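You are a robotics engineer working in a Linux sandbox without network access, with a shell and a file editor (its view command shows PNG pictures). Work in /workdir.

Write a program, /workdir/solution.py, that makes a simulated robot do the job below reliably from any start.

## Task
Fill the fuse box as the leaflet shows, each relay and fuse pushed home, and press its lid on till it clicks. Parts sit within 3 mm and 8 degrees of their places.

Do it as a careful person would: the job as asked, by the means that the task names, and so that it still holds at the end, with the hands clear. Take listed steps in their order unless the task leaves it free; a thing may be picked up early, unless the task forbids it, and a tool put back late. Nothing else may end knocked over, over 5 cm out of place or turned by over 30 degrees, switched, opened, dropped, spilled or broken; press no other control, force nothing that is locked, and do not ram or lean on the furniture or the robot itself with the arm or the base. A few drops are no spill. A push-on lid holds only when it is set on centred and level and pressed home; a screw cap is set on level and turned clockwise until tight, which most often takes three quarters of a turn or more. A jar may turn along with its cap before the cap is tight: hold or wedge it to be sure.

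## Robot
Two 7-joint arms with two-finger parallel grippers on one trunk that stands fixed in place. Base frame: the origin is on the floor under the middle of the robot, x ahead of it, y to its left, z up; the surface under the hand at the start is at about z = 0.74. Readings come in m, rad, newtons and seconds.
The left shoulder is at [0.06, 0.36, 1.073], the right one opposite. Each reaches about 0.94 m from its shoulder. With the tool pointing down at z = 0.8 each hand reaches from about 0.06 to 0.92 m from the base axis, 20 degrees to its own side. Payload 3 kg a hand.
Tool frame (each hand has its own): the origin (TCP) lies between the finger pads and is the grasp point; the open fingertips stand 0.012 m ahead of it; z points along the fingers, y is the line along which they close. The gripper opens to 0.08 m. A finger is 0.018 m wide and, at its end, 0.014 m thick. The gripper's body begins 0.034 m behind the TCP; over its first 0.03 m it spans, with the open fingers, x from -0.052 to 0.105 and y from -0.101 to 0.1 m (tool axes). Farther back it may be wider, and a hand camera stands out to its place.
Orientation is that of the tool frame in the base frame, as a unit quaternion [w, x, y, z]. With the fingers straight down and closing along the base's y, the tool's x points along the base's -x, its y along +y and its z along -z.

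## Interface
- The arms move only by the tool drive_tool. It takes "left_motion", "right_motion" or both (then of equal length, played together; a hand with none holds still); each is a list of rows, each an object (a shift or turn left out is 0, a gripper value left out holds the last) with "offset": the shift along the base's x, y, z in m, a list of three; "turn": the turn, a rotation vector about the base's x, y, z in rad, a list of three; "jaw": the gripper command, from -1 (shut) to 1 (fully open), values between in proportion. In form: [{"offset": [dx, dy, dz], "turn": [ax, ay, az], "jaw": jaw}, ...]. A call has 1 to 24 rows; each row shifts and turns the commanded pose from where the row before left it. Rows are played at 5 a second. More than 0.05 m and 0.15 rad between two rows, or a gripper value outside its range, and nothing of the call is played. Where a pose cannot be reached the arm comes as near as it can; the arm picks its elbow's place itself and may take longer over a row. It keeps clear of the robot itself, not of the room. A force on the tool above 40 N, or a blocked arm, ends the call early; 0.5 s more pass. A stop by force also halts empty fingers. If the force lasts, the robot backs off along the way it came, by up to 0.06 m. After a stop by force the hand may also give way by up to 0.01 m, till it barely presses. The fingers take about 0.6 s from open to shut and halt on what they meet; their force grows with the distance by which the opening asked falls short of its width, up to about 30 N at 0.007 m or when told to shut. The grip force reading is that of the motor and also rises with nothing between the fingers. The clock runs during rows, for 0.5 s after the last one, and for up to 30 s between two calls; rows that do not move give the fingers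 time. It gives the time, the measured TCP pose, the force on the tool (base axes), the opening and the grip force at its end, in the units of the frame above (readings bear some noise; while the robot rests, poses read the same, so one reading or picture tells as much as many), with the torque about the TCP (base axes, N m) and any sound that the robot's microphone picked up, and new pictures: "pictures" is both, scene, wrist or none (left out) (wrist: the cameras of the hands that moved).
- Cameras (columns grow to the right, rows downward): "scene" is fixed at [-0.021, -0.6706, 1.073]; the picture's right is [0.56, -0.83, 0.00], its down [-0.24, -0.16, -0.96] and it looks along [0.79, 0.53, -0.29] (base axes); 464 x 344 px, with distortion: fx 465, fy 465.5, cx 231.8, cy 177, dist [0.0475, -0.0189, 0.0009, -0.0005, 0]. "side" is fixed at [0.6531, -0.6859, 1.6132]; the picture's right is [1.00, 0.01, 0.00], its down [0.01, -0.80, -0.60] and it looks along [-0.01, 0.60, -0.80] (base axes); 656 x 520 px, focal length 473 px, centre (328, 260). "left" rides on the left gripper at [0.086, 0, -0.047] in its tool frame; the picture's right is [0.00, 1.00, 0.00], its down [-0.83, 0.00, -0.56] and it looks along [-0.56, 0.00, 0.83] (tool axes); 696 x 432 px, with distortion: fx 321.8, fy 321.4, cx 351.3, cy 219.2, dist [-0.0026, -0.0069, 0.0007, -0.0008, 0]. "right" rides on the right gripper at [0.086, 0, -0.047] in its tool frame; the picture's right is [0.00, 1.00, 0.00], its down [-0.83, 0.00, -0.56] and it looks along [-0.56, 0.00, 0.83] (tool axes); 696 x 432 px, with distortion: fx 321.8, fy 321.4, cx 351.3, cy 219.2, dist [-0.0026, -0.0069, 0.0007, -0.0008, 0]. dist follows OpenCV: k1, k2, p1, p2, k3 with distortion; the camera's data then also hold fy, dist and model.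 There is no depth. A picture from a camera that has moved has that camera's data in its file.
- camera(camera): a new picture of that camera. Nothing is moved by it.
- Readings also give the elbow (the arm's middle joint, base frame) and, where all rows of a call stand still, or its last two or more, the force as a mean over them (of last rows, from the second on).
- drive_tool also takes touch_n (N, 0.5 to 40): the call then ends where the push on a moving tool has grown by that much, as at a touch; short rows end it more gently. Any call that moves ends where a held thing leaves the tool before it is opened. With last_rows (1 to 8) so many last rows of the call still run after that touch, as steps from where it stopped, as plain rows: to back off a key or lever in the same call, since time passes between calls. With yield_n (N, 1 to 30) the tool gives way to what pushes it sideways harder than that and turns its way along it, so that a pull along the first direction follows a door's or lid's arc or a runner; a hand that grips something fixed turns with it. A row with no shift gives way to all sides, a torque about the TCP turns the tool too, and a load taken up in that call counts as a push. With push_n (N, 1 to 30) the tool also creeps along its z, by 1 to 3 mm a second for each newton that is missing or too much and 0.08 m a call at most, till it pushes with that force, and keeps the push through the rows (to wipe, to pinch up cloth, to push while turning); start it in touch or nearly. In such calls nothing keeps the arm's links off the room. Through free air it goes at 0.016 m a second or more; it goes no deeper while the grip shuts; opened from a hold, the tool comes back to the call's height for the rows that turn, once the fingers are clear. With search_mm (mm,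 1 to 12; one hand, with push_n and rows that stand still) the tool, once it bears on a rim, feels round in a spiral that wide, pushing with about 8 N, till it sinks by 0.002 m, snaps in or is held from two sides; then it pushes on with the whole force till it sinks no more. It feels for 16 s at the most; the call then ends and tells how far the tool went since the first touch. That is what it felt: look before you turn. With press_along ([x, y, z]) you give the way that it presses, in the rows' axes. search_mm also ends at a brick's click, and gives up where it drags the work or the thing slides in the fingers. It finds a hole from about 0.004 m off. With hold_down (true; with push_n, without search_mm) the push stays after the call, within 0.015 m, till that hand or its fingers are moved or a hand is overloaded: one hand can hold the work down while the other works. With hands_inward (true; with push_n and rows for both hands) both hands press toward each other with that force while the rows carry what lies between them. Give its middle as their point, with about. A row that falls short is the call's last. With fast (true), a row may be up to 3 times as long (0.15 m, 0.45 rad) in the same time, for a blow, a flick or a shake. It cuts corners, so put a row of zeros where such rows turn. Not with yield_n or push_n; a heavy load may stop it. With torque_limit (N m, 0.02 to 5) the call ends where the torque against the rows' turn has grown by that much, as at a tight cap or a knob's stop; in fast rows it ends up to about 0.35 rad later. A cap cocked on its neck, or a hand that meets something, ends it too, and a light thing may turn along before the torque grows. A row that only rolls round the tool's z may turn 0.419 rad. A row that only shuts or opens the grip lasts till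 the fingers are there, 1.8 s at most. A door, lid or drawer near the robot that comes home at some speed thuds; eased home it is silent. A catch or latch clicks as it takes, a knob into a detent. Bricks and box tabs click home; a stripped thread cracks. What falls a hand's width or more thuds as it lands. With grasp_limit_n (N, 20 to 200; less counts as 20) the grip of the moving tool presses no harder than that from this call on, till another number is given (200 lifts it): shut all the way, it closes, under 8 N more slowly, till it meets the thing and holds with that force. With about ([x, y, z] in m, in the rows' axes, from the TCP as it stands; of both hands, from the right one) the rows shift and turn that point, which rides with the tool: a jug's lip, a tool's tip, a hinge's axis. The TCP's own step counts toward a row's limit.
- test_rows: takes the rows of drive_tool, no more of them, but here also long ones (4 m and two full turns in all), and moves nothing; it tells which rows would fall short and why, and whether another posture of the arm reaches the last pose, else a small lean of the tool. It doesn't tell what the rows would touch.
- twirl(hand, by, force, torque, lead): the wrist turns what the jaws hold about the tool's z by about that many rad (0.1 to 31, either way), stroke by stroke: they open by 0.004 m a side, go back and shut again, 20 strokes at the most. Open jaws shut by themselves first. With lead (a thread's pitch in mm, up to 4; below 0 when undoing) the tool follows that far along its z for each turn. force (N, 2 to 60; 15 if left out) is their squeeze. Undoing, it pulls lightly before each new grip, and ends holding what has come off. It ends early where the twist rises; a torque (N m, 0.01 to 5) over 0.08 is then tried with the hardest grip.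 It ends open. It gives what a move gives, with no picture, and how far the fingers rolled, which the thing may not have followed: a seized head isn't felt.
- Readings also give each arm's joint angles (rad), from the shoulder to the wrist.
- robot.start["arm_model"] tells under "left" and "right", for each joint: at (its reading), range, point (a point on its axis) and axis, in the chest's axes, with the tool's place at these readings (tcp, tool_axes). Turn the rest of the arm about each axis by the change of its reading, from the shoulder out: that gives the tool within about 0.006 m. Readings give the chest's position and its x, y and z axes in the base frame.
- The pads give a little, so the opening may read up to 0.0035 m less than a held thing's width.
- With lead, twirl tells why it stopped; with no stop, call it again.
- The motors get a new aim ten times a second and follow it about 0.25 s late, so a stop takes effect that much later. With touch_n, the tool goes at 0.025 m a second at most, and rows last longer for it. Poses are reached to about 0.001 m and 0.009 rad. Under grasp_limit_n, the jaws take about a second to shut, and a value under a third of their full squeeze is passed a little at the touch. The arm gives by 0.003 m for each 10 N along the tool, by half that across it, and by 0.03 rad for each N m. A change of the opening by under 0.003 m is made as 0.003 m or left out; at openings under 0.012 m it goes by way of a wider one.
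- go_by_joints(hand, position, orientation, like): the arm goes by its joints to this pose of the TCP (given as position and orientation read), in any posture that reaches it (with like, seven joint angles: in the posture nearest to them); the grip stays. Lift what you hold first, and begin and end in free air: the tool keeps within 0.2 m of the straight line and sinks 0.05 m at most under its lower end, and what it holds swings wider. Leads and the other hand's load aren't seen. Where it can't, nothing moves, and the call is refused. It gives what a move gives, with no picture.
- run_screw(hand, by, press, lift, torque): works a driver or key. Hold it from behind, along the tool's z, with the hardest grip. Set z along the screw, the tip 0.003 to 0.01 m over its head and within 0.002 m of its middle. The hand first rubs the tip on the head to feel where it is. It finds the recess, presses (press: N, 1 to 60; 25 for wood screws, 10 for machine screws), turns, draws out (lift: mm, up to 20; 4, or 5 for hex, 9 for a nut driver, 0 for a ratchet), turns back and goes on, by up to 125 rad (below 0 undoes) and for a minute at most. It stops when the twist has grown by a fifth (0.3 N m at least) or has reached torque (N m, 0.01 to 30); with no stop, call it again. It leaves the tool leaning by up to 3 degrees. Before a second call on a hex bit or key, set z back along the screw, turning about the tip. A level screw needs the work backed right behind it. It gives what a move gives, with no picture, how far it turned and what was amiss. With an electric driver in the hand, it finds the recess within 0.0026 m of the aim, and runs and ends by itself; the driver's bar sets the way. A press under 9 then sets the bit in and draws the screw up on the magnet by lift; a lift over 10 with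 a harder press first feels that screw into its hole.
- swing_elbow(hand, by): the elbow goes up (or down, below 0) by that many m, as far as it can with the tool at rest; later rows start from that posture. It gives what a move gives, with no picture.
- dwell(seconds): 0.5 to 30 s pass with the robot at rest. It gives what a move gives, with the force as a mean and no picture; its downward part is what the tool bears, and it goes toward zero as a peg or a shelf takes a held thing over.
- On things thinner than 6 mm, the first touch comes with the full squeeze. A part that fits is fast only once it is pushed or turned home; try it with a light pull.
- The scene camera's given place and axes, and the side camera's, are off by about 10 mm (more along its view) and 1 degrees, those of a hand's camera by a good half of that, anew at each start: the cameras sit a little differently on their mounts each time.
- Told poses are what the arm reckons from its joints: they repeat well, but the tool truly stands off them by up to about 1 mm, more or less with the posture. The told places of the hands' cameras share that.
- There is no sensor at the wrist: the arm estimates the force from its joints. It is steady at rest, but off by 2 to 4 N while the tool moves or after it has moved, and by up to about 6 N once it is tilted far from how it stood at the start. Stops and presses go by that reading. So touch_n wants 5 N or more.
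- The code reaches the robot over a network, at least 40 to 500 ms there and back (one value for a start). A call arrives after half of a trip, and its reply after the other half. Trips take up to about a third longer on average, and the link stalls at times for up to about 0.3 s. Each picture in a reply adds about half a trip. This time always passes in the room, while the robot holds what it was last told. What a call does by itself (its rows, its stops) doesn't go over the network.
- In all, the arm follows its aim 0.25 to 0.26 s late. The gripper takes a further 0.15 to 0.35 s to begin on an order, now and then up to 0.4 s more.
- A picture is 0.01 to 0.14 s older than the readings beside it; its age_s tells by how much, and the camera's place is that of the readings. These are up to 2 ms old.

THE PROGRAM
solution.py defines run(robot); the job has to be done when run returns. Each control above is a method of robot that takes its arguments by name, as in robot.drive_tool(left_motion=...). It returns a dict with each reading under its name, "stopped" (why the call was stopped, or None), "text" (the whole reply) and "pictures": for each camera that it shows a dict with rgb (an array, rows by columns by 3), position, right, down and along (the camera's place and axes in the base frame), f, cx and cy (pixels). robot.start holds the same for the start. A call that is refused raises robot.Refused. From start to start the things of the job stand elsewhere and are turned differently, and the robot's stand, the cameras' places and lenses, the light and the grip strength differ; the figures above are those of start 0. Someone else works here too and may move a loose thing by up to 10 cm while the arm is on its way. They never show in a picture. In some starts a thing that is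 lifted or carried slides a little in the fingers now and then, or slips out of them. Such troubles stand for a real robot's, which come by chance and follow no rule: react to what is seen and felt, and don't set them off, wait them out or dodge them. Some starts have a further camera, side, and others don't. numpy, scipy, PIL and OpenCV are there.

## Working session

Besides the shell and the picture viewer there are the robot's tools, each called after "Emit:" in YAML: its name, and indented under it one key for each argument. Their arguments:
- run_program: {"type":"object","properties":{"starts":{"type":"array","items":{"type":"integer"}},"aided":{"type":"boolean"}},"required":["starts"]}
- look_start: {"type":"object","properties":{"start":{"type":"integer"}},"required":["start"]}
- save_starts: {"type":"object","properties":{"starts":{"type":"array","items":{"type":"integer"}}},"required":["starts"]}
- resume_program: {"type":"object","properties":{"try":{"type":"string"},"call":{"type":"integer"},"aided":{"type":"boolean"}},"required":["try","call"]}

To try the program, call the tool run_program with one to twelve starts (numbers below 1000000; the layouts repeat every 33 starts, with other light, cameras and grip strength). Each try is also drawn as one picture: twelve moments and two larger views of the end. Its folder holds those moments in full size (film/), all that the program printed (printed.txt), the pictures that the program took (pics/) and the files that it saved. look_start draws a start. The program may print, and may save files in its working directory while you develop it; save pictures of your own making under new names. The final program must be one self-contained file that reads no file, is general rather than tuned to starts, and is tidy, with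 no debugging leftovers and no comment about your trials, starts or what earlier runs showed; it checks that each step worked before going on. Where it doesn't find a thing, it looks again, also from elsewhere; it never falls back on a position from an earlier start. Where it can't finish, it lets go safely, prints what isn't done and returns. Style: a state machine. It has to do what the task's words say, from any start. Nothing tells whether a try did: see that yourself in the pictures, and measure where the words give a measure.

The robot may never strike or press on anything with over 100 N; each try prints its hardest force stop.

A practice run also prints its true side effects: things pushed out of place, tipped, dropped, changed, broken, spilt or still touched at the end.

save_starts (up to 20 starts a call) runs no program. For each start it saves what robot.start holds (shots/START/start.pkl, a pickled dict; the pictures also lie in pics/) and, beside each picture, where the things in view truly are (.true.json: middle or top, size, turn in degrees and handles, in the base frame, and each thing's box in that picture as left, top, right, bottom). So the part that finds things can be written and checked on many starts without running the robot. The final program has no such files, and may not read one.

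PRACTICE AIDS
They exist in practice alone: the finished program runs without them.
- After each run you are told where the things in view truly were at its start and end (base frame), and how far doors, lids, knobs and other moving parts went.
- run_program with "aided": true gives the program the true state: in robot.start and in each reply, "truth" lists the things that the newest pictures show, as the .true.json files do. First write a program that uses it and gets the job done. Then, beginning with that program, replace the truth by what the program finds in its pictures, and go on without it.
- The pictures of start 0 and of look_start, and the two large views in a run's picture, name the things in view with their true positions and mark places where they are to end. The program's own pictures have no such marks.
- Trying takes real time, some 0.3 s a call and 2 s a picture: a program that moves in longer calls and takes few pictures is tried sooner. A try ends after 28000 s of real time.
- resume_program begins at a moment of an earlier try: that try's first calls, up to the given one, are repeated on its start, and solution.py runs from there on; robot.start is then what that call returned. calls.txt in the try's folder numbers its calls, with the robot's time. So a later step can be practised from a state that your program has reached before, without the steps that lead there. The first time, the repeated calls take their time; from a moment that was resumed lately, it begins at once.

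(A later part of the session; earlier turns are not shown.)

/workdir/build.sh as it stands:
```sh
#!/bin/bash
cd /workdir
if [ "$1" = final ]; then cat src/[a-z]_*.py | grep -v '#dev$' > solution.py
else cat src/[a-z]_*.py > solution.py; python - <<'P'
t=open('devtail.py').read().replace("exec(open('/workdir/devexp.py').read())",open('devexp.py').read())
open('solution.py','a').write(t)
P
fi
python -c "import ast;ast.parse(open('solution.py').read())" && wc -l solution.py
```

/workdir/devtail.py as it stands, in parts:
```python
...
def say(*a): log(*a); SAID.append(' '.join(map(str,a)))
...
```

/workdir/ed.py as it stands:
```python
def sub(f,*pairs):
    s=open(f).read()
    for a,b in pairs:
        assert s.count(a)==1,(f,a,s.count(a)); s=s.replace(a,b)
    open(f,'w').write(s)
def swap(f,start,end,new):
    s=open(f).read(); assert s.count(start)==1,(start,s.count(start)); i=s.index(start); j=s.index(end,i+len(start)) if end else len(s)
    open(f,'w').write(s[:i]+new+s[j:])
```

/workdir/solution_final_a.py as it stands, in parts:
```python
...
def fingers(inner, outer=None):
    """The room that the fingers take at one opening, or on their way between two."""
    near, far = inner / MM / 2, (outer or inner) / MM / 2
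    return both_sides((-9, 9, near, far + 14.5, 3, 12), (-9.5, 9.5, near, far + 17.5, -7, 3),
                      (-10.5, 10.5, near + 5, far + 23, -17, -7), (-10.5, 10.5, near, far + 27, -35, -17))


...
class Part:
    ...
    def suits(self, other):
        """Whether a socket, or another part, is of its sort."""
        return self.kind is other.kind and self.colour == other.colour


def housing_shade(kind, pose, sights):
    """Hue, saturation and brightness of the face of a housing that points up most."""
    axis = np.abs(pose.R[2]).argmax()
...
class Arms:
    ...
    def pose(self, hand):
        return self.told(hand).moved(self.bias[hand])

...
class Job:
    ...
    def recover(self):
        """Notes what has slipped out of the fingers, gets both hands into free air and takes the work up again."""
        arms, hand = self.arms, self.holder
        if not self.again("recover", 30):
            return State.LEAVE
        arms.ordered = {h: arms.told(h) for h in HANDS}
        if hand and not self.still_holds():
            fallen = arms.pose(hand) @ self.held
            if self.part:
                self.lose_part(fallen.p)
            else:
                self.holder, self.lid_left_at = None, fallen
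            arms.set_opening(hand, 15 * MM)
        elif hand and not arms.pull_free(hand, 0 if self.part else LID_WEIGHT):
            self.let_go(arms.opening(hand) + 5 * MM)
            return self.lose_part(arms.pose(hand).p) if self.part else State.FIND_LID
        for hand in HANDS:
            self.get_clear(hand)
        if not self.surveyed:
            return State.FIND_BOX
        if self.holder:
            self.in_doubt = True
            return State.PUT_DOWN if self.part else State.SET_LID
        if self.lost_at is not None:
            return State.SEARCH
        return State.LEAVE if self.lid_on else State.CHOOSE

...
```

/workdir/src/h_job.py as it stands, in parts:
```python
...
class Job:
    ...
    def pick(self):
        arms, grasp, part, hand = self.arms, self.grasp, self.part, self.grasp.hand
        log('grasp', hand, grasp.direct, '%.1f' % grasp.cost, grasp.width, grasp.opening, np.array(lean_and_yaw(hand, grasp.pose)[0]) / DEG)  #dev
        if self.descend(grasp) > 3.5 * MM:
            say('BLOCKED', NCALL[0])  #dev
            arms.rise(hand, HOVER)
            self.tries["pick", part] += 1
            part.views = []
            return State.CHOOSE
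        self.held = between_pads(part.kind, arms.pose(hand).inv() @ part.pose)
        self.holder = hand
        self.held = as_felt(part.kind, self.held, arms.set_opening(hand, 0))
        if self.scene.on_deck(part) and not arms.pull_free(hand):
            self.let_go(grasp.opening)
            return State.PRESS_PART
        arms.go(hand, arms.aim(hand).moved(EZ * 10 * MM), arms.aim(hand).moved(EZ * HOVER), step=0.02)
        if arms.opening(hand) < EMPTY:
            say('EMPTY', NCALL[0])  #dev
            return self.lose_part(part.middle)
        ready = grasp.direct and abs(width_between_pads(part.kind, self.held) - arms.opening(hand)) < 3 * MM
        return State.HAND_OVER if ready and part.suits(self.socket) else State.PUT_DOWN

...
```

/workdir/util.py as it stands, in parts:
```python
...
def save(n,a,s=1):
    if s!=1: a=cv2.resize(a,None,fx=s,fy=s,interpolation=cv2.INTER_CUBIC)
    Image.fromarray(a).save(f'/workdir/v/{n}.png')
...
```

View /workdir/v/a.png

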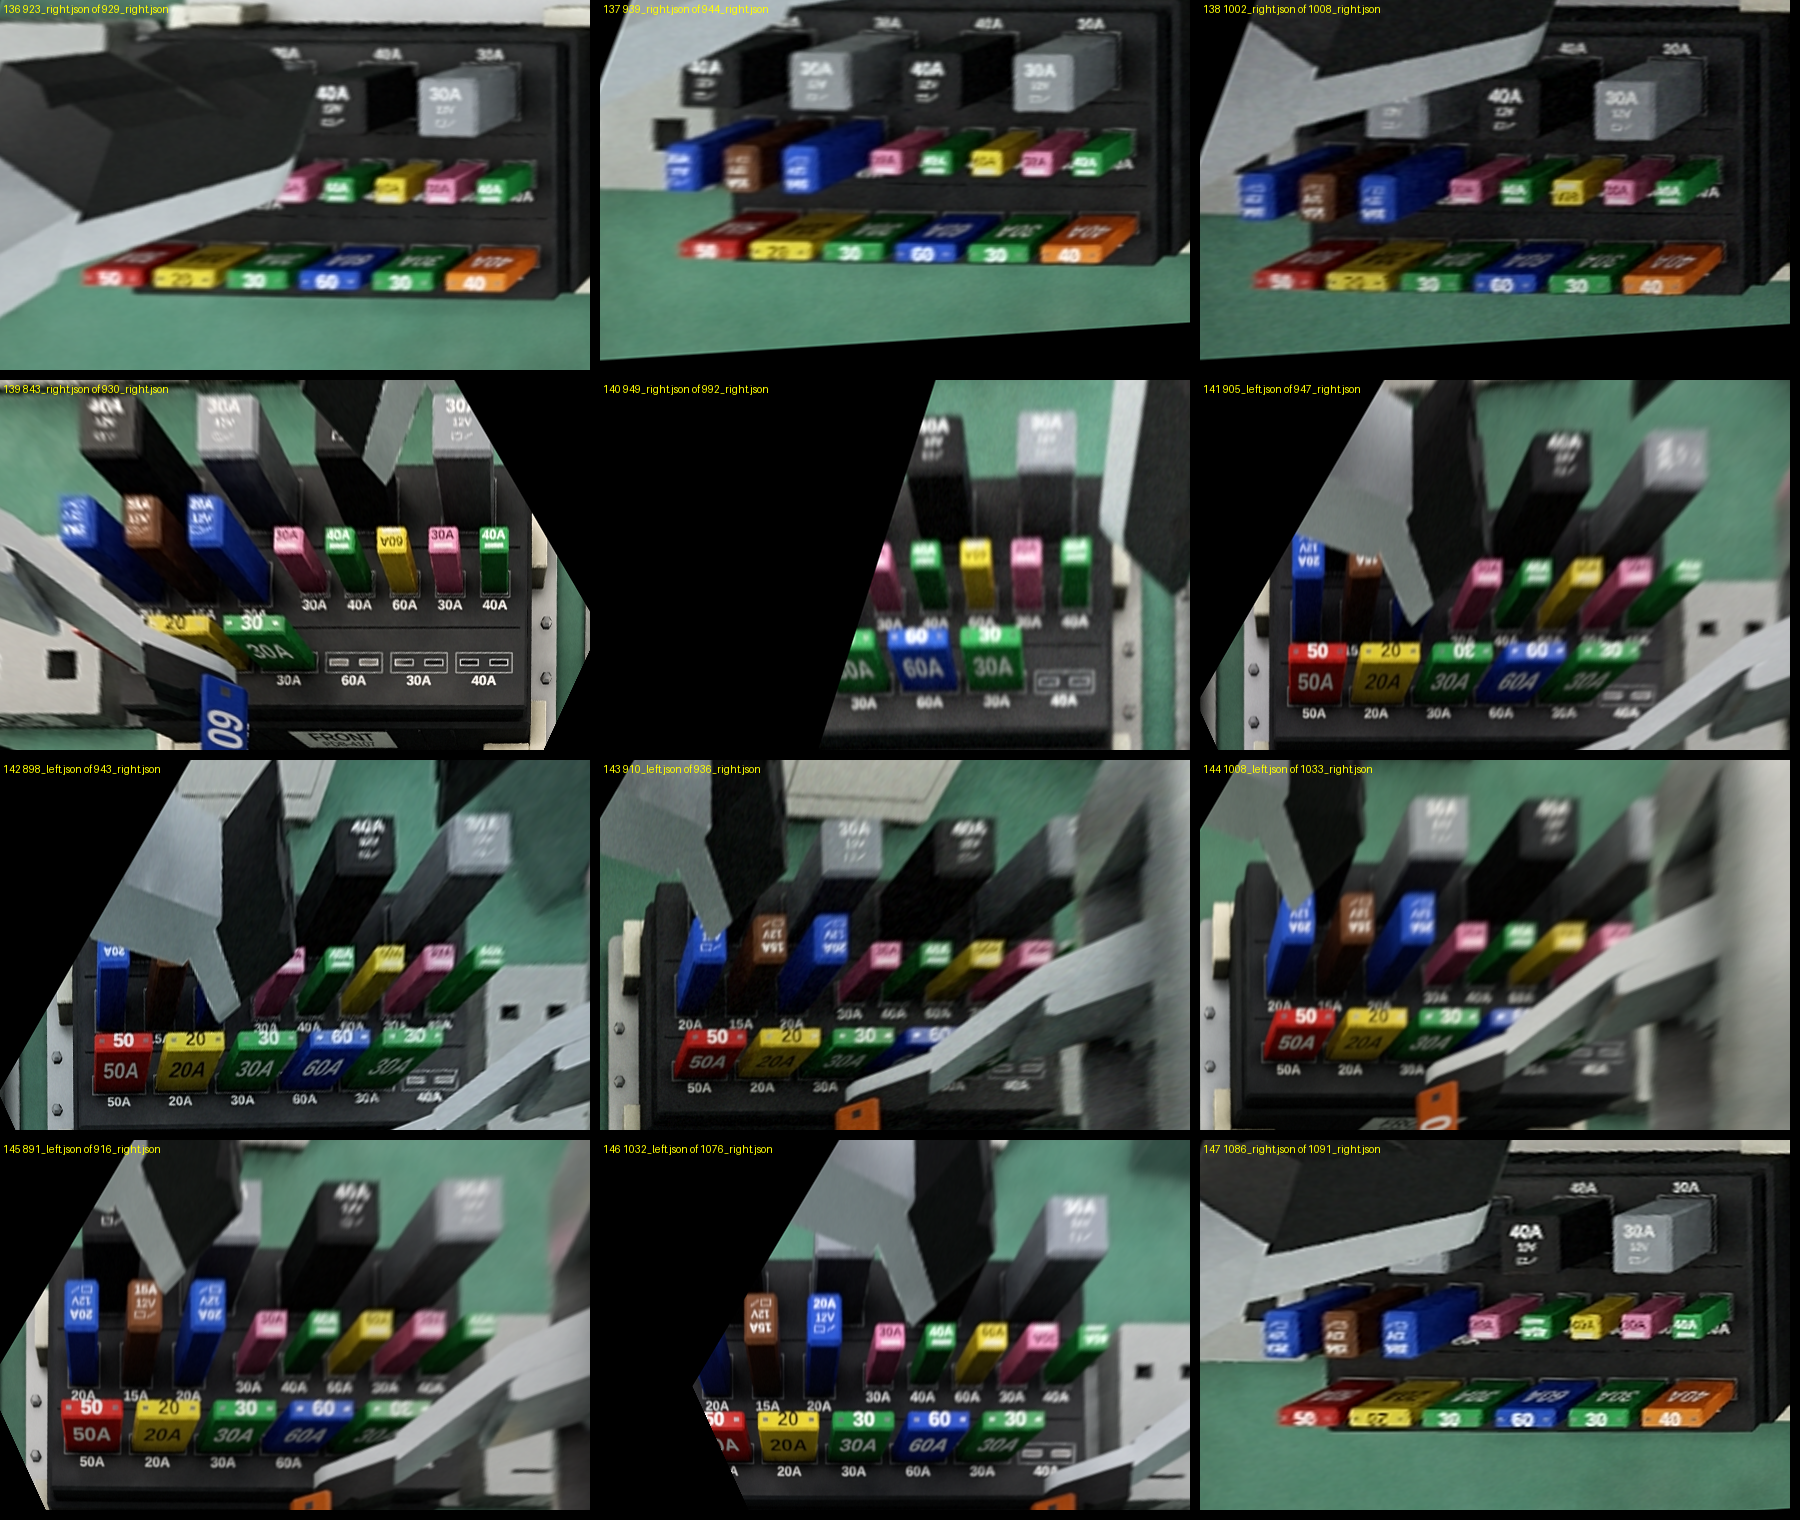

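```bash
cd /workdir && for f in runs/02[89]_start*/log.txt; do awk -v f=$f '/^== /{st=$2} /passed its limit/{print f, st, $1, ($NF=="snap"?"snap":"")}' $f; done; python - <<'P'
from ed import *
sub('src/e_find.py',('''        return self.kind is other.kind and self.colour == other.colour
''','''        return self.kind is other.kind and self.colour == other.colour

    def __str__(self):
        return f"{self.colour} {self.kind.name}"
'''))
sub('src/h_job.py',('''            say('EMPTY', NCALL[0])  #dev
''','''            say('EMPTY', NCALL[0])  #dev
            print(f"The {part} did not come up with the fingers.")
'''),('''            fallen = arms.pose(hand) @ self.held
''','''            print(f"The {self.part or 'lid'} slipped out of the fingers.")
            fallen = arms.pose(hand) @ self.held
'''))
P
./build.sh final && diff solution.py solution_final_a.py; cp solution.py solution_final_b.py
```

```text
runs/028_start114/log.txt DRAG #53 
runs/028_start115/log.txt INSERT #341 
runs/028_start123/log.txt DRAG #53 
runs/028_start123/log.txt DRAG #67 
runs/029_start125/log.txt PICK #938 
runs/029_start132/log.txt DRAG #75 
runs/029_start132/log.txt DRAG descend 
runs/029_start135/log.txt INSERT #744 snap
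2198 solution.py
791,793d790
<     def __str__(self):
<         return f"{self.colour} {self.kind.name}"
< 
1991d1987
<             print(f"The {part} did not come up with the fingers.")
2157d2152
<             print(f"The {self.part or 'lid'} slipped out of the fingers.")
```

Emit:
run_program:
  starts: [148,149,150,151,152,153,154,155,156,157,158,159]

```text
start 148: the program ran to its end; ended at 1956 s after 979 calls; force stops 0; side effects: none; picture: runs/032_start148/film.png
truly, at the start (base frame, m): square relay middle [0.791, 0.204, 0.754], turned -152.0 degrees; square relay middle [0.399, 0.29, 0.754], turned -178.0 degrees; square relay middle [0.802, 0.027, 0.754], turned -27.0 degrees; square relay middle [0.518, -0.04, 0.754], turned -89.0 degrees; narrow relay middle [0.601, 0.358, 0.75], turned -88.0 degrees; narrow relay middle [0.715, 0.364, 0.748], turned 136.0 degrees; narrow relay middle [0.637, 0.147, 0.751], turned -179.0 degrees; cartridge fuse middle [0.418, -0.24, 0.746], turned 151.0 degrees; cartridge fuse middle [0.618, -0.149, 0.747], turned -108.0 degrees; cartridge fuse middle [0.757, -0.045, 0.746], turned 90.0 degrees; cartridge fuse middle [0.758, -0.146, 0.746], turned 102.0 degrees; cartridge fuse middle [0.453, -0.156, 0.746], turned -91.0 degrees; maxi fuse middle [0.629, -0.39, 0.744], turned -8.0 degrees; maxi fuse middle [0.623, -0.357, 0.747], turned -90.0 degrees; maxi fuse middle [0.829, -0.184, 0.744], turned 42.0 degrees; maxi fuse middle [0.455, -0.059, 0.744], turned 178.0 degrees
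truly, at the end (base frame, m): square relay middle [0.679, 0.08, 0.798], turned -180.0 degrees; square relay middle [0.679, 0.026, 0.798], turned -180.0 degrees; square relay middle [0.679, -0.028, 0.798], turned 180.0 degrees; square relay middle [0.679, -0.082, 0.798], turned -180.0 degrees; narrow relay middle [0.635, 0.036, 0.798], turned 0.0 degrees; narrow relay middle [0.635, 0.066, 0.798], turned 0.0 degrees; narrow relay middle [0.635, 0.094, 0.798], turned -180.0 degrees; cartridge fuse middle [0.635, 0.003, 0.795], turned -180.0 degrees; cartridge fuse middle [0.635, -0.097, 0.795], turned -180.0 degrees; cartridge fuse middle [0.635, -0.047, 0.795], turned 180.0 degrees; cartridge fuse middle [0.635, -0.072, 0.795], turned -180.0 degrees; cartridge fuse middle [0.635, -0.022, 0.796], turned -180.0 degrees; maxi fuse middle [0.591, 0.089, 0.794], turned 180.0 degrees; maxi fuse middle [0.591, 0.053, 0.794], turned 180.0 degrees; maxi fuse middle [0.591, -0.055, 0.794], turned 180.0 degrees; maxi fuse middle [0.591, -0.019, 0.794], turned 180.0 degrees
The grey square relay slipped out of the fingers.
The blue narrow relay slipped out of the fingers.
The pink cartridge fuse slipped out of the fingers.
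The green cartridge fuse slipped out of the fingers.
All parts are pushed home and the lid is on.

start 149: the program ran to its end; ended at 2440 s after 1210 calls; force stops 0; side effects: none; picture: runs/032_start149/film.png
truly, at the start (base frame, m): square relay middle [0.611, 0.225, 0.754], turned 93.0 degrees; square relay middle [0.774, 0.223, 0.758], turned -52.0 degrees; square relay middle [0.836, 0.219, 0.754], turned 6.0 degrees; square relay middle [0.417, 0.133, 0.754], turned -13.0 degrees; narrow relay middle [0.581, 0.168, 0.75], turned -112.0 degrees; narrow relay middle [0.502, 0.197, 0.748], turned -16.0 degrees; narrow relay middle [0.816, 0.162, 0.748], turned 102.0 degrees; cartridge fuse middle [0.794, -0.135, 0.746], turned 93.0 degrees; cartridge fuse middle [0.636, -0.101, 0.75], turned -90.0 degrees; cartridge fuse middle [0.548, 0.098, 0.746], turned 24.0 degrees; cartridge fuse middle [0.861, -0.089, 0.746], turned 53.0 degrees; cartridge fuse middle [0.531, -0.222, 0.746], turned 49.0 degrees; maxi fuse middle [0.845, 0.042, 0.744], turned 142.0 degrees; maxi fuse middle [0.828, 0.109, 0.744], turned -90.0 degrees; maxi fuse middle [0.604, -0.226, 0.744], turned 60.0 degrees; maxi fuse middle [0.62, -0.301, 0.747], turned 180.0 degrees
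truly, at the end (base frame, m): square relay middle [0.729, 0.023, 0.798], turned 180.0 degrees; square relay middle [0.729, -0.031, 0.798], turned -180.0 degrees; square relay middle [0.729, 0.131, 0.798], turned 0.0 degrees; square relay middle [0.729, 0.077, 0.798], turned 180.0 degrees; narrow relay middle [0.685, 0.144, 0.798], turned 180.0 degrees; narrow relay middle [0.685, 0.116, 0.798], turned 0.0 degrees; narrow relay middle [0.685, 0.087, 0.798], turned 0.0 degrees; cartridge fuse middle [0.685, 0.054, 0.796], turned 180.0 degrees; cartridge fuse middle [0.685, -0.046, 0.796], turned -179.0 degrees; cartridge fuse middle [0.685, 0.004, 0.796], turned 180.0 degrees; cartridge fuse middle [0.685, -0.021, 0.795], turned 180.0 degrees; cartridge fuse middle [0.685, 0.029, 0.795], turned 180.0 degrees; maxi fuse middle [0.641, 0.14, 0.794], turned 180.0 degrees; maxi fuse middle [0.641, 0.104, 0.794], turned 180.0 degrees; maxi fuse middle [0.641, -0.004, 0.794], turned 180.0 degrees; maxi fuse middle [0.641, 0.032, 0.794], turned 180.0 degrees
The black square relay slipped out of the fingers.
The black square relay slipped out of the fingers.
The green maxi fuse slipped out of the fingers.
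The green maxi fuse slipped out of the fingers.
All parts are pushed home and the lid is on.

start 150: the program ran to its end; ended at 1728 s after 908 calls; force stops 0; side effects: none; picture: runs/032_start150/film.png
truly, at the start (base frame, m): square relay middle [0.781, 0.144, 0.754], turned 109.0 degrees; square relay middle [0.718, 0.299, 0.754], turned -178.0 degrees; square relay middle [0.545, 0.035, 0.754], turned -47.0 degrees; square relay middle [0.578, 0.093, 0.754], turned -1.0 degrees; narrow relay middle [0.786, 0.269, 0.748], turned 1.0 degrees; narrow relay middle [0.8, 0.076, 0.748], turned 32.0 degrees; narrow relay middle [0.666, 0.045, 0.755], turned -142.0 degrees; cartridge fuse middle [0.528, -0.205, 0.746], turned 155.0 degrees; cartridge fuse middle [0.811, -0.122, 0.746], turned -81.0 degrees; cartridge fuse middle [0.572, -0.298, 0.746], turned -123.0 degrees; cartridge fuse middle [0.708, -0.252, 0.747], turned -89.0 degrees; cartridge fuse middle [0.574, -0.138, 0.746], turned -87.0 degrees; maxi fuse middle [0.453, -0.17, 0.744], turned -3.0 degrees; maxi fuse middle [0.843, -0.179, 0.744], turned -132.0 degrees; maxi fuse middle [0.508, -0.451, 0.744], turned 147.0 degrees; maxi fuse middle [0.565, -0.352, 0.744], turned 170.0 degrees
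truly, at the end (base frame, m): square relay middle [0.728, -0.128, 0.798], turned 180.0 degrees; square relay middle [0.728, -0.182, 0.798], turned 179.0 degrees; square relay middle [0.728, -0.02, 0.798], turned -180.0 degrees; square relay middle [0.728, -0.074, 0.798], turned 180.0 degrees; narrow relay middle [0.684, -0.006, 0.798], turned 0.0 degrees; narrow relay middle [0.684, -0.035, 0.798], turned 0.0 degrees; narrow relay middle [0.684, -0.064, 0.798], turned 180.0 degrees; cartridge fuse middle [0.684, -0.097, 0.796], turned 180.0 degrees; cartridge fuse middle [0.684, -0.122, 0.795], turned -180.0 degrees; cartridge fuse middle [0.684, -0.147, 0.795], turned 180.0 degrees; cartridge fuse middle [0.684, -0.172, 0.796], turned 0.0 degrees; cartridge fuse middle [0.684, -0.197, 0.796], turned 180.0 degrees; maxi fuse middle [0.64, -0.011, 0.794], turned 180.0 degrees; maxi fuse middle [0.64, -0.047, 0.794], turned 180.0 degrees; maxi fuse middle [0.64, -0.155, 0.794], turned 180.0 degrees; maxi fuse middle [0.64, -0.119, 0.794], turned 180.0 degrees
All parts are pushed home and the lid is on.

start 151: the program ran to its end; ended at 1570 s after 904 calls; force stops 0; side effects: none; picture: runs/032_start151/film.png
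truly, at the start (base frame, m): square relay middle [0.441, -0.105, 0.754], turned -82.0 degrees; square relay middle [0.726, 0.098, 0.754], turned 37.0 degrees; square relay middle [0.496, 0.175, 0.754], turned 111.0 degrees; square relay middle [0.721, 0.169, 0.754], turned -46.0 degrees; narrow relay middle [0.434, 0.207, 0.748], turned 164.0 degrees; narrow relay middle [0.52, 0.311, 0.748], turned 88.0 degrees; narrow relay middle [0.38, 0.028, 0.748], turned 42.0 degrees; cartridge fuse middle [0.649, -0.202, 0.747], turned -82.0 degrees; cartridge fuse middle [0.71, -0.067, 0.746], turned -25.0 degrees; cartridge fuse middle [0.462, -0.415, 0.746], turned 101.0 degrees; cartridge fuse middle [0.722, -0.295, 0.746], turned 82.0 degrees; cartridge fuse middle [0.777, -0.275, 0.746], turned -126.0 degrees; maxi fuse middle [0.409, -0.324, 0.744], turned -154.0 degrees; maxi fuse middle [0.357, -0.237, 0.744], turned -137.0 degrees; maxi fuse middle [0.701, -0.014, 0.744], turned 85.0 degrees; maxi fuse middle [0.704, -0.355, 0.744], turned 81.0 degrees
truly, at the end (base frame, m): square relay middle [0.629, 0.031, 0.798], turned -180.0 degrees; square relay middle [0.629, -0.023, 0.798], turned -180.0 degrees; square relay middle [0.629, -0.077, 0.798], turned -180.0 degrees; square relay middle [0.629, -0.131, 0.798], turned -180.0 degrees; narrow relay middle [0.585, -0.013, 0.798], turned 0.0 degrees; narrow relay middle [0.585, 0.016, 0.798], turned 0.0 degrees; narrow relay middle [0.585, 0.045, 0.798], turned 0.0 degrees; cartridge fuse middle [0.585, -0.121, 0.795], turned 0.0 degrees; cartridge fuse middle [0.585, -0.071, 0.796], turned 180.0 degrees; cartridge fuse middle [0.585, -0.096, 0.796], turned -180.0 degrees; cartridge fuse middle [0.585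, -0.046, 0.796], turned -180.0 degrees; cartridge fuse middle [0.585, -0.146, 0.795], turned 180.0 degrees; maxi fuse middle [0.541, 0.04, 0.794], turned -180.0 degrees; maxi fuse middle [0.541, 0.004, 0.794], turned -180.0 degrees; maxi fuse middle [0.541, -0.104, 0.794], turned -180.0 degrees; maxi fuse middle [0.541, -0.068, 0.794], turned -180.0 degrees
The grey square relay slipped out of the fingers.
The yellow cartridge fuse slipped out of the fingers.
All parts are pushed home and the lid is on.

start 152: the program ran to its end; ended at 1699 s after 904 calls; force stops 0; side effects: none; picture: runs/032_start152/film.png
truly, at the start (base frame, m): square relay middle [0.455, 0.46, 0.754], turned 51.0 degrees; square relay middle [0.451, 0.165, 0.754], turned 46.0 degrees; square relay middle [0.693, 0.188, 0.758], turned 4.0 degrees; square relay middle [0.657, 0.262, 0.762], turned -173.0 degrees; narrow relay middle [0.737, 0.271, 0.748], turned 161.0 degrees; narrow relay middle [0.549, 0.506, 0.748], turned -122.0 degrees; narrow relay middle [0.5, 0.257, 0.748], turned 138.0 degrees; cartridge fuse middle [0.728, 0.125, 0.746], turned 153.0 degrees; cartridge fuse middle [0.767, 0.171, 0.746], turned -101.0 degrees; cartridge fuse middle [0.74, -0.009, 0.746], turned -40.0 degrees; cartridge fuse middle [0.424, 0.092, 0.746], turned -65.0 degrees; cartridge fuse middle [0.706, 0.07, 0.746], turned -87.0 degrees; maxi fuse middle [0.466, -0.211, 0.744], turned 24.0 degrees; maxi fuse middle [0.762, -0.081, 0.744], turned 37.0 degrees; maxi fuse middle [0.617, -0.335, 0.744], turned 118.0 degrees; maxi fuse middle [0.602, -0.054, 0.749], turned -96.0 degrees
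truly, at the end (base frame, m): square relay middle [0.629, 0.18, 0.798], turned -180.0 degrees; square relay middle [0.629, 0.126, 0.798], turned 180.0 degrees; square relay middle [0.629, 0.073, 0.798], turned 180.0 degrees; square relay middle [0.629, 0.018, 0.798], turned -180.0 degrees; narrow relay middle [0.585, 0.195, 0.798], turned 0.0 degrees; narrow relay middle [0.585, 0.165, 0.798], turned 180.0 degrees; narrow relay middle [0.585, 0.137, 0.798], turned 0.0 degrees; cartridge fuse middle [0.585, 0.104, 0.796], turned -179.0 degrees; cartridge fuse middle [0.585, 0.078, 0.795], turned -180.0 degrees; cartridge fuse middle [0.585, 0.053, 0.796], turned -180.0 degrees; cartridge fuse middle [0.585, 0.028, 0.796], turned -180.0 degrees; cartridge fuse middle [0.585, 0.004, 0.796], turned -180.0 degrees; maxi fuse middle [0.54, 0.189, 0.794], turned -180.0 degrees; maxi fuse middle [0.541, 0.153, 0.794], turned -180.0 degrees; maxi fuse middle [0.541, 0.045, 0.794], turned -180.0 degrees; maxi fuse middle [0.541, 0.081, 0.794], turned -180.0 degrees
All parts are pushed home and the lid is on.

start 153: the program ran to its end; ended at 1853 s after 927 calls; force stops 0; side effects: none; picture: runs/032_start153/film.png
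truly, at the start (base frame, m): square relay middle [0.836, 0.291, 0.754], turned 49.0 degrees; square relay middle [0.552, -0.121, 0.754], turned 80.0 degrees; square relay middle [0.526, 0.022, 0.754], turned 99.0 degrees; square relay middle [0.841, 0.041, 0.754], turned 151.0 degrees; narrow relay middle [0.656, 0.052, 0.752], turned -159.0 degrees; narrow relay middle [0.502, 0.109, 0.748], turned -63.0 degrees; narrow relay middle [0.85, -0.026, 0.748], turned 117.0 degrees; cartridge fuse middle [0.815, -0.209, 0.746], turned 86.0 degrees; cartridge fuse middle [0.606, -0.255, 0.746], turned 55.0 degrees; cartridge fuse middle [0.519, -0.414, 0.746], turned -70.0 degrees; cartridge fuse middle [0.797, -0.27, 0.746], turned -67.0 degrees; cartridge fuse middle [0.561, -0.318, 0.746], turned 2.0 degrees; maxi fuse middle [0.502, -0.182, 0.744], turned -93.0 degrees; maxi fuse middle [0.755, -0.507, 0.744], turned -91.0 degrees; maxi fuse middle [0.566, -0.252, 0.744], turned -18.0 degrees; maxi fuse middle [0.862, -0.153, 0.744], turned 172.0 degrees
truly, at the end (base frame, m): square relay middle [0.729, -0.128, 0.798], turned 180.0 degrees; square relay middle [0.729, -0.074, 0.798], turned 180.0 degrees; square relay middle [0.73, -0.02, 0.798], turned 180.0 degrees; square relay middle [0.729, -0.182, 0.798], turned 180.0 degrees; narrow relay middle [0.685, -0.064, 0.798], turned 180.0 degrees; narrow relay middle [0.685, -0.034, 0.798], turned 0.0 degrees; narrow relay middle [0.686, -0.006, 0.798], turned 180.0 degrees; cartridge fuse middle [0.685, -0.172, 0.795], turned 179.0 degrees; cartridge fuse middle [0.685, -0.197, 0.795], turned 180.0 degrees; cartridge fuse middle [0.685, -0.147, 0.796], turned 179.0 degrees; cartridge fuse middle [0.685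, -0.097, 0.795], turned -180.0 degrees; cartridge fuse middle [0.685, -0.122, 0.796], turned 180.0 degrees; maxi fuse middle [0.641, -0.011, 0.794], turned 180.0 degrees; maxi fuse middle [0.641, -0.047, 0.794], turned 180.0 degrees; maxi fuse middle [0.641, -0.155, 0.794], turned 180.0 degrees; maxi fuse middle [0.641, -0.119, 0.794], turned 180.0 degrees
The grey square relay slipped out of the fingers.
The green maxi fuse slipped out of the fingers.
All parts are pushed home and the lid is on.

start 154: the program ran to its end; ended at 1666 s after 952 calls; force stops 0; side effects: none; picture: runs/032_start154/film.png
truly, at the start (base frame, m): square relay middle [0.492, 0.304, 0.754], turned 77.0 degrees; square relay middle [0.567, 0.384, 0.754], turned 130.0 degrees; square relay middle [0.82, 0.211, 0.754], turned 77.0 degrees; square relay middle [0.843, 0.109, 0.754], turned 16.0 degrees; narrow relay middle [0.816, 0.413, 0.748], turned 78.0 degrees; narrow relay middle [0.55, 0.278, 0.748], turned -25.0 degrees; narrow relay middle [0.81, 0.468, 0.748], turned 156.0 degrees; cartridge fuse middle [0.576, -0.135, 0.746], turned -43.0 degrees; cartridge fuse middle [0.84, 0.001, 0.746], turned 67.0 degrees; cartridge fuse middle [0.574, -0.078, 0.747], turned 178.0 degrees; cartridge fuse middle [0.792, -0.034, 0.746], turned 39.0 degrees; cartridge fuse middle [0.842, 0.049, 0.746], turned -175.0 degrees; maxi fuse middle [0.844, -0.078, 0.744], turned 178.0 degrees; maxi fuse middle [0.583, 0.022, 0.747], turned 163.0 degrees; maxi fuse middle [0.523, 0.05, 0.744], turned 9.0 degrees; maxi fuse middle [0.765, -0.38, 0.744], turned 125.0 degrees
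truly, at the end (base frame, m): square relay middle [0.729, 0.131, 0.798], turned 180.0 degrees; square relay middle [0.729, 0.077, 0.798], turned -180.0 degrees; square relay middle [0.729, 0.023, 0.798], turned 180.0 degrees; square relay middle [0.729, -0.031, 0.798], turned 180.0 degrees; narrow relay middle [0.685, 0.145, 0.798], turned 180.0 degrees; narrow relay middle [0.685, 0.116, 0.798], turned 0.0 degrees; narrow relay middle [0.685, 0.087, 0.798], turned 0.0 degrees; cartridge fuse middle [0.685, 0.054, 0.796], turned 179.0 degrees; cartridge fuse middle [0.685, -0.046, 0.796], turned 180.0 degrees; cartridge fuse middle [0.685, 0.004, 0.796], turned 180.0 degrees; cartridge fuse middle [0.685, -0.021, 0.795], turned 180.0 degrees; cartridge fuse middle [0.685, 0.029, 0.796], turned 180.0 degrees; maxi fuse middle [0.641, 0.14, 0.794], turned 180.0 degrees; maxi fuse middle [0.641, 0.104, 0.794], turned 180.0 degrees; maxi fuse middle [0.641, 0.068, 0.794], turned 180.0 degrees; maxi fuse middle [0.641, 0.032, 0.794], turned 180.0 degrees
All parts are pushed home and the lid is on.

start 155: the program ran to its end; ended at 1812 s after 934 calls; force stops 0; side effects: none; picture: runs/032_start155/film.png
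truly, at the start (base frame, m): square relay middle [0.576, 0.41, 0.755], turned 90.0 degrees; square relay middle [0.749, 0.223, 0.754], turned -158.0 degrees; square relay middle [0.711, 0.334, 0.754], turned 89.0 degrees; square relay middle [0.326, 0.119, 0.754], turned -135.0 degrees; narrow relay middle [0.703, 0.279, 0.748], turned -8.0 degrees; narrow relay middle [0.711, 0.431, 0.748], turned 84.0 degrees; narrow relay middle [0.733, 0.086, 0.748], turned -43.0 degrees; cartridge fuse middle [0.618, -0.342, 0.746], turned -95.0 degrees; cartridge fuse middle [0.476, -0.213, 0.746], turned 57.0 degrees; cartridge fuse middle [0.443, -0.309, 0.746], turned 136.0 degrees; cartridge fuse middle [0.57, -0.385, 0.746], turned 27.0 degrees; cartridge fuse middle [0.723, 0.031, 0.746], turned 24.0 degrees; maxi fuse middle [0.465, 0.047, 0.744], turned 6.0 degrees; maxi fuse middle [0.39, -0.062, 0.744], turned -9.0 degrees; maxi fuse middle [0.572, -0.106, 0.747], turned 90.0 degrees; maxi fuse middle [0.426, -0.142, 0.744], turned -80.0 degrees
truly, at the end (base frame, m): square relay middle [0.629, 0.023, 0.798], turned 180.0 degrees; square relay middle [0.629, -0.031, 0.798], turned 180.0 degrees; square relay middle [0.629, 0.131, 0.798], turned 180.0 degrees; square relay middle [0.629, 0.077, 0.798], turned 180.0 degrees; narrow relay middle [0.585, 0.145, 0.798], turned 0.0 degrees; narrow relay middle [0.585, 0.116, 0.798], turned 0.0 degrees; narrow relay middle [0.585, 0.087, 0.798], turned 0.0 degrees; cartridge fuse middle [0.585, 0.054, 0.796], turned 0.0 degrees; cartridge fuse middle [0.585, 0.029, 0.795], turned 179.0 degrees; cartridge fuse middle [0.585, 0.004, 0.796], turned -180.0 degrees; cartridge fuse middle [0.585, -0.021, 0.796], turned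 180.0 degrees; cartridge fuse middle [0.585, -0.046, 0.796], turned 0.0 degrees; maxi fuse middle [0.541, 0.14, 0.794], turned 180.0 degrees; maxi fuse middle [0.541, 0.104, 0.794], turned 180.0 degrees; maxi fuse middle [0.541, -0.004, 0.794], turned 180.0 degrees; maxi fuse middle [0.541, 0.032, 0.794], turned 180.0 degrees
The pink cartridge fuse slipped out of the fingers.
The green cartridge fuse slipped out of the fingers.
The blue maxi fuse slipped out of the fingers.
All parts are pushed home and the lid is on.

start 156: the program ran to its end; ended at 2038 s after 1111 calls; force stops 2, the hardest at 40 N; side effects: none; picture: runs/032_start156/film.png
truly, at the start (base frame, m): square relay middle [0.808, -0.143, 0.754], turned -134.0 degrees; square relay middle [0.516, 0.019, 0.754], turned 103.0 degrees; square relay middle [0.82, -0.002, 0.754], turned -176.0 degrees; square relay middle [0.447, 0.075, 0.754], turned -38.0 degrees; narrow relay middle [0.477, 0.239, 0.748], turned 63.0 degrees; narrow relay middle [0.743, 0.081, 0.748], turned -154.0 degrees; narrow relay middle [0.747, 0.213, 0.748], turned 145.0 degrees; cartridge fuse middle [0.778, -0.056, 0.746], turned -3.0 degrees; cartridge fuse middle [0.744, -0.3, 0.746], turned 126.0 degrees; cartridge fuse middle [0.654, -0.253, 0.748], turned 90.0 degrees; cartridge fuse middle [0.45, -0.294, 0.746], turned 9.0 degrees; cartridge fuse middle [0.506, -0.16, 0.746], turned 161.0 degrees; maxi fuse middle [0.815, -0.217, 0.744], turned 33.0 degrees; maxi fuse middle [0.621, -0.518, 0.744], turned -64.0 degrees; maxi fuse middle [0.446, -0.175, 0.744], turned -113.0 degrees; maxi fuse middle [0.528, -0.281, 0.744], turned -28.0 degrees
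truly, at the end (base frame, m): square relay middle [0.68, -0.127, 0.798], turned 180.0 degrees; square relay middle [0.68, -0.181, 0.798], turned 180.0 degrees; square relay middle [0.68, -0.019, 0.798], turned 180.0 degrees; square relay middle [0.68, -0.073, 0.798], turned 180.0 degrees; narrow relay middle [0.636, -0.063, 0.798], turned 0.0 degrees; narrow relay middle [0.636, -0.034, 0.798], turned -180.0 degrees; narrow relay middle [0.636, -0.005, 0.798], turned 0.0 degrees; cartridge fuse middle [0.636, -0.171, 0.796], turned 0.0 degrees; cartridge fuse middle [0.635, -0.121, 0.796], turned 180.0 degrees; cartridge fuse middle [0.636, -0.146, 0.796], turned -180.0 degrees; cartridge fuse middle [0.636, -0.096, 0.796], turned -180.0 degrees; cartridge fuse middle [0.636, -0.196, 0.796], turned -180.0 degrees; maxi fuse middle [0.591, -0.01, 0.794], turned -180.0 degrees; maxi fuse middle [0.592, -0.046, 0.794], turned -180.0 degrees; maxi fuse middle [0.592, -0.082, 0.794], turned -180.0 degrees; maxi fuse middle [0.592, -0.118, 0.794], turned -180.0 degrees
The blue narrow relay slipped out of the fingers.
The green cartridge fuse slipped out of the fingers.
The pink cartridge fuse slipped out of the fingers.
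The green maxi fuse slipped out of the fingers.
All parts are pushed home and the lid is on.

start 157: the program ran to its end; ended at 1952 s after 1036 calls; force stops 0; side effects: none; picture: runs/032_start157/film.png
truly, at the start (base frame, m): square relay middle [0.505, 0.152, 0.754], turned 3.0 degrees; square relay middle [0.795, 0.162, 0.754], turned 72.0 degrees; square relay middle [0.515, 0.233, 0.754], turned -82.0 degrees; square relay middle [0.79, 0.029, 0.754], turned 78.0 degrees; narrow relay middle [0.606, 0.098, 0.752], turned -90.0 degrees; narrow relay middle [0.604, 0.394, 0.748], turned -130.0 degrees; narrow relay middle [0.73, 0.158, 0.748], turned 77.0 degrees; cartridge fuse middle [0.678, -0.43, 0.746], turned -120.0 degrees; cartridge fuse middle [0.76, -0.058, 0.746], turned 129.0 degrees; cartridge fuse middle [0.503, -0.18, 0.746], turned 148.0 degrees; cartridge fuse middle [0.569, -0.222, 0.746], turned -87.0 degrees; cartridge fuse middle [0.48, -0.359, 0.746], turned -21.0 degrees; maxi fuse middle [0.537, -0.287, 0.744], turned 137.0 degrees; maxi fuse middle [0.8, -0.047, 0.744], turned -58.0 degrees; maxi fuse middle [0.767, -0.154, 0.744], turned -69.0 degrees; maxi fuse middle [0.627, -0.404, 0.747], turned -90.0 degrees
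truly, at the end (base frame, m): square relay middle [0.679, -0.078, 0.798], turned -180.0 degrees; square relay middle [0.679, -0.024, 0.798], turned -180.0 degrees; square relay middle [0.679, 0.03, 0.798], turned -180.0 degrees; square relay middle [0.679, -0.132, 0.798], turned 0.0 degrees; narrow relay middle [0.635, -0.013, 0.798], turned 0.0 degrees; narrow relay middle [0.635, 0.015, 0.798], turned -180.0 degrees; narrow relay middle [0.635, 0.045, 0.798], turned 0.0 degrees; cartridge fuse middle [0.635, -0.047, 0.796], turned -180.0 degrees; cartridge fuse middle [0.635, -0.072, 0.795], turned -180.0 degrees; cartridge fuse middle [0.635, -0.097, 0.795], turned -180.0 degrees; cartridge fuse middle [0.635, -0.122, 0.796], turned -180.0 degrees; cartridge fuse middle [0.635, -0.147, 0.796], turned 0.0 degrees; maxi fuse middle [0.591, 0.039, 0.794], turned -180.0 degrees; maxi fuse middle [0.591, 0.003, 0.794], turned -180.0 degrees; maxi fuse middle [0.591, -0.105, 0.794], turned 0.0 degrees; maxi fuse middle [0.591, -0.069, 0.794], turned -180.0 degrees
The grey square relay slipped out of the fingers.
The blue narrow relay did not come up with the fingers.
The green cartridge fuse slipped out of the fingers.
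The green maxi fuse slipped out of the fingers.
The green maxi fuse slipped out of the fingers.
All parts are pushed home and the lid is on.

start 158: the program ran to its end; ended at 1929 s after 1107 calls; force stops 0; side effects: none; picture: runs/032_start158/film.png
truly, at the start (base frame, m): square relay middle [0.446, 0.306, 0.754], turned 18.0 degrees; square relay middle [0.826, 0.268, 0.754], turned -167.0 degrees; square relay middle [0.765, 0.299, 0.754], turned 104.0 degrees; square relay middle [0.463, 0.159, 0.754], turned -24.0 degrees; narrow relay middle [0.829, 0.147, 0.748], turned 14.0 degrees; narrow relay middle [0.742, 0.438, 0.748], turned -94.0 degrees; narrow relay middle [0.528, 0.286, 0.748], turned 176.0 degrees; cartridge fuse middle [0.836, 0.059, 0.746], turned 68.0 degrees; cartridge fuse middle [0.801, -0.026, 0.746], turned -83.0 degrees; cartridge fuse middle [0.777, 0.135, 0.746], turned 123.0 degrees; cartridge fuse middle [0.755, 0.013, 0.746], turned -79.0 degrees; cartridge fuse middle [0.498, 0.101, 0.746], turned 90.0 degrees; maxi fuse middle [0.706, -0.257, 0.748], turned -22.0 degrees; maxi fuse middle [0.473, -0.16, 0.744], turned -119.0 degrees; maxi fuse middle [0.589, -0.301, 0.744], turned -59.0 degrees; maxi fuse middle [0.678, -0.31, 0.744], turned 155.0 degrees
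truly, at the end (base frame, m): square relay middle [0.679, 0.073, 0.798], turned 180.0 degrees; square relay middle [0.678, 0.019, 0.798], turned -180.0 degrees; square relay middle [0.679, 0.181, 0.798], turned 180.0 degrees; square relay middle [0.678, 0.127, 0.798], turned -180.0 degrees; narrow relay middle [0.634, 0.137, 0.798], turned 0.0 degrees; narrow relay middle [0.634, 0.166, 0.798], turned 0.0 degrees; narrow relay middle [0.634, 0.195, 0.798], turned -180.0 degrees; cartridge fuse middle [0.634, 0.104, 0.796], turned 180.0 degrees; cartridge fuse middle [0.634, 0.004, 0.795], turned -180.0 degrees; cartridge fuse middle [0.634, 0.054, 0.796], turned 180.0 degrees; cartridge fuse middle [0.634, 0.029, 0.796], turned -180.0 degrees; cartridge fuse middle [0.634, 0.079, 0.796], turned -180.0 degrees; maxi fuse middle [0.59, 0.19, 0.795], turned -180.0 degrees; maxi fuse middle [0.59, 0.154, 0.795], turned -180.0 degrees; maxi fuse middle [0.59, 0.118, 0.794], turned -180.0 degrees; maxi fuse middle [0.59, 0.082, 0.794], turned 0.0 degrees
The black square relay did not come up with the fingers.
All parts are pushed home and the lid is on.

start 159: the program ran to its end; ended at 1596 s after 837 calls; force stops 0; side effects: none; picture: runs/032_start159/film.png
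truly, at the start (base frame, m): square relay middle [0.398, 0.228, 0.754], turned -146.0 degrees; square relay middle [0.695, 0.089, 0.754], turned 110.0 degrees; square relay middle [0.497, 0.06, 0.758], turned 64.0 degrees; square relay middle [0.427, 0.003, 0.754], turned -153.0 degrees; narrow relay middle [0.709, 0.229, 0.748], turned -90.0 degrees; narrow relay middle [0.422, 0.293, 0.748], turned 159.0 degrees; narrow relay middle [0.624, 0.346, 0.748], turned 159.0 degrees; cartridge fuse middle [0.489, -0.271, 0.746], turned -19.0 degrees; cartridge fuse middle [0.566, -0.519, 0.746], turned 91.0 degrees; cartridge fuse middle [0.728, -0.028, 0.746], turned -20.0 degrees; cartridge fuse middle [0.4, -0.281, 0.746], turned -54.0 degrees; cartridge fuse middle [0.706, -0.311, 0.746], turned 45.0 degrees; maxi fuse middle [0.392, -0.189, 0.744], turned 90.0 degrees; maxi fuse middle [0.457, -0.465, 0.744], turned -162.0 degrees; maxi fuse middle [0.692, -0.498, 0.744], turned 25.0 degrees; maxi fuse middle [0.72, -0.134, 0.744], turned 163.0 degrees
truly, at the end (base frame, m): square relay middle [0.628, -0.02, 0.798], turned -180.0 degrees; square relay middle [0.628, -0.182, 0.798], turned 180.0 degrees; square relay middle [0.628, -0.128, 0.798], turned -180.0 degrees; square relay middle [0.628, -0.074, 0.798], turned 180.0 degrees; narrow relay middle [0.584, -0.006, 0.798], turned 0.0 degrees; narrow relay middle [0.584, -0.034, 0.798], turned 0.0 degrees; narrow relay middle [0.584, -0.064, 0.798], turned 180.0 degrees; cartridge fuse middle [0.584, -0.172, 0.796], turned 180.0 degrees; cartridge fuse middle [0.584, -0.122, 0.796], turned -180.0 degrees; cartridge fuse middle [0.584, -0.147, 0.796], turned 180.0 degrees; cartridge fuse middle [0.584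, -0.097, 0.796], turned -180.0 degrees; cartridge fuse middle [0.584, -0.197, 0.796], turned 180.0 degrees; maxi fuse middle [0.54, -0.011, 0.794], turned 180.0 degrees; maxi fuse middle [0.54, -0.047, 0.794], turned 180.0 degrees; maxi fuse middle [0.54, -0.155, 0.794], turned 180.0 degrees; maxi fuse middle [0.54, -0.119, 0.794], turned 180.0 degrees
All parts are pushed home and the lid is on.
```

```bash
cd /workdir && cmp solution.py solution_final_b.py && wc -l solution.py && ls runs | grep 032 && cat chk.py && ls runs/032_start148 runs/032_start148/film
```

```text
2198 solution.py
032_start148
032_start149
032_start150
032_start151
032_start152
032_start153
032_start154
032_start155
032_start156
032_start157
032_start158
032_start159
import sys,glob,json,re
import numpy as np, cv2
from PIL import Image, ImageDraw
run=sys.argv[1]; centres=eval(sys.argv[2])
out=Image.new('RGB',(3*600,((len(centres)+2)//3)*380))
for i,(s,(bx,by)) in enumerate(centres.items()):
    fs=sorted(glob.glob(f'runs/{run}_start{s}/pics/*t.json'),key=lambda f:int(f.split('/')[-1].split('_')[0]))
    X,Y=np.meshgrid(bx+np.linspace(.092,-.092,370),by+np.linspace(.145,-.145,590),indexing='ij')
    P=np.stack([X,Y,np.full_like(X,.808)],-1)
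    acc=None
    cands=[]
    for k,f in enumerate(fs[-14:]):
        c=json.load(open(f)); R=np.array([c['right'],c['down'],c['along']]).T
        q=(P-np.array(c['position']))@R
        uv=q[...,:2]/np.maximum(q[...,2:],1e-3)*c['f']+[c['cx'],c['cy']]
        ok=((q[...,2]>0.02)&(uv[...,0]>0)&(uv[...,0]<695)&(uv[...,1]>0)&(uv[...,1]<400))[50:-50,60:-60].mean()
        cands.append((ok>0.93,k if ok>0.93 else ok,f,uv))
    _,_,f,uv=max(cands,key=lambda c:c[:2])
    im=cv2.remap(np.asarray(Image.open(f[:-5]+'.png').convert('RGB')),uv.astype(np.float32),None,cv2.INTER_CUBIC)
    im=Image.fromarray(im); ImageDraw.Draw(im).text((3,3),f'{s} {f.split("/")[-1]} of {fs[-1].split("/")[-1]}',fill='yellow')
    out.paste(im,((i%3)*600,(i//3)*380))
out.save('v/a.png')
runs/032_start148:
calls.txt
film
film.png
pics
printed.txt
solution.py

runs/032_start148/film:
00_0s.png
01_55s.png
02_116s.png
03_190s.png
04_297s.png
05_459s.png
06_641s.png
07_882s.png
08_1100s.png
09_1359s.png
10_1589s.png
11_1956s.png
```

```bash
cd /workdir && python chk.py 032 "{148:(.635,0),149:(.685,.05),150:(.684,-.1),151:(.585,-.05),152:(.585,.1),153:(.685,-.1),154:(.685,.05),155:(.585,.05),156:(.636,-.1),157:(.635,-.05),158:(.634,.1),159:(.584,-.1)}" && python - <<'E'
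import glob
from PIL import Image, ImageDraw
ims=[]
for s in range(148,160):
    f=glob.glob(f'runs/032_start{s}/film/11_*')[0]
    im=Image.open(f).convert('RGB'); ImageDraw.Draw(im).text((4,20),str(s),fill='yellow'); ims.append(im)
w,h=ims[0].size; print(w,h)
out=Image.new('RGB',(3*w,4*h))
for i,im in enumerate(ims): out.paste(im,((i%3)*w,(i//3)*h))
out.save('v/b.png')
E
for s in $(seq 148 159); do cmp solution.py runs/032_start$s/solution.py; done; tail -n 3 runs/032_start156/printed.txt
```

```text
640 400
The pink cartridge fuse slipped out of the fingers.
The green maxi fuse slipped out of the fingers.
All parts are pushed home and the lid is on.
```

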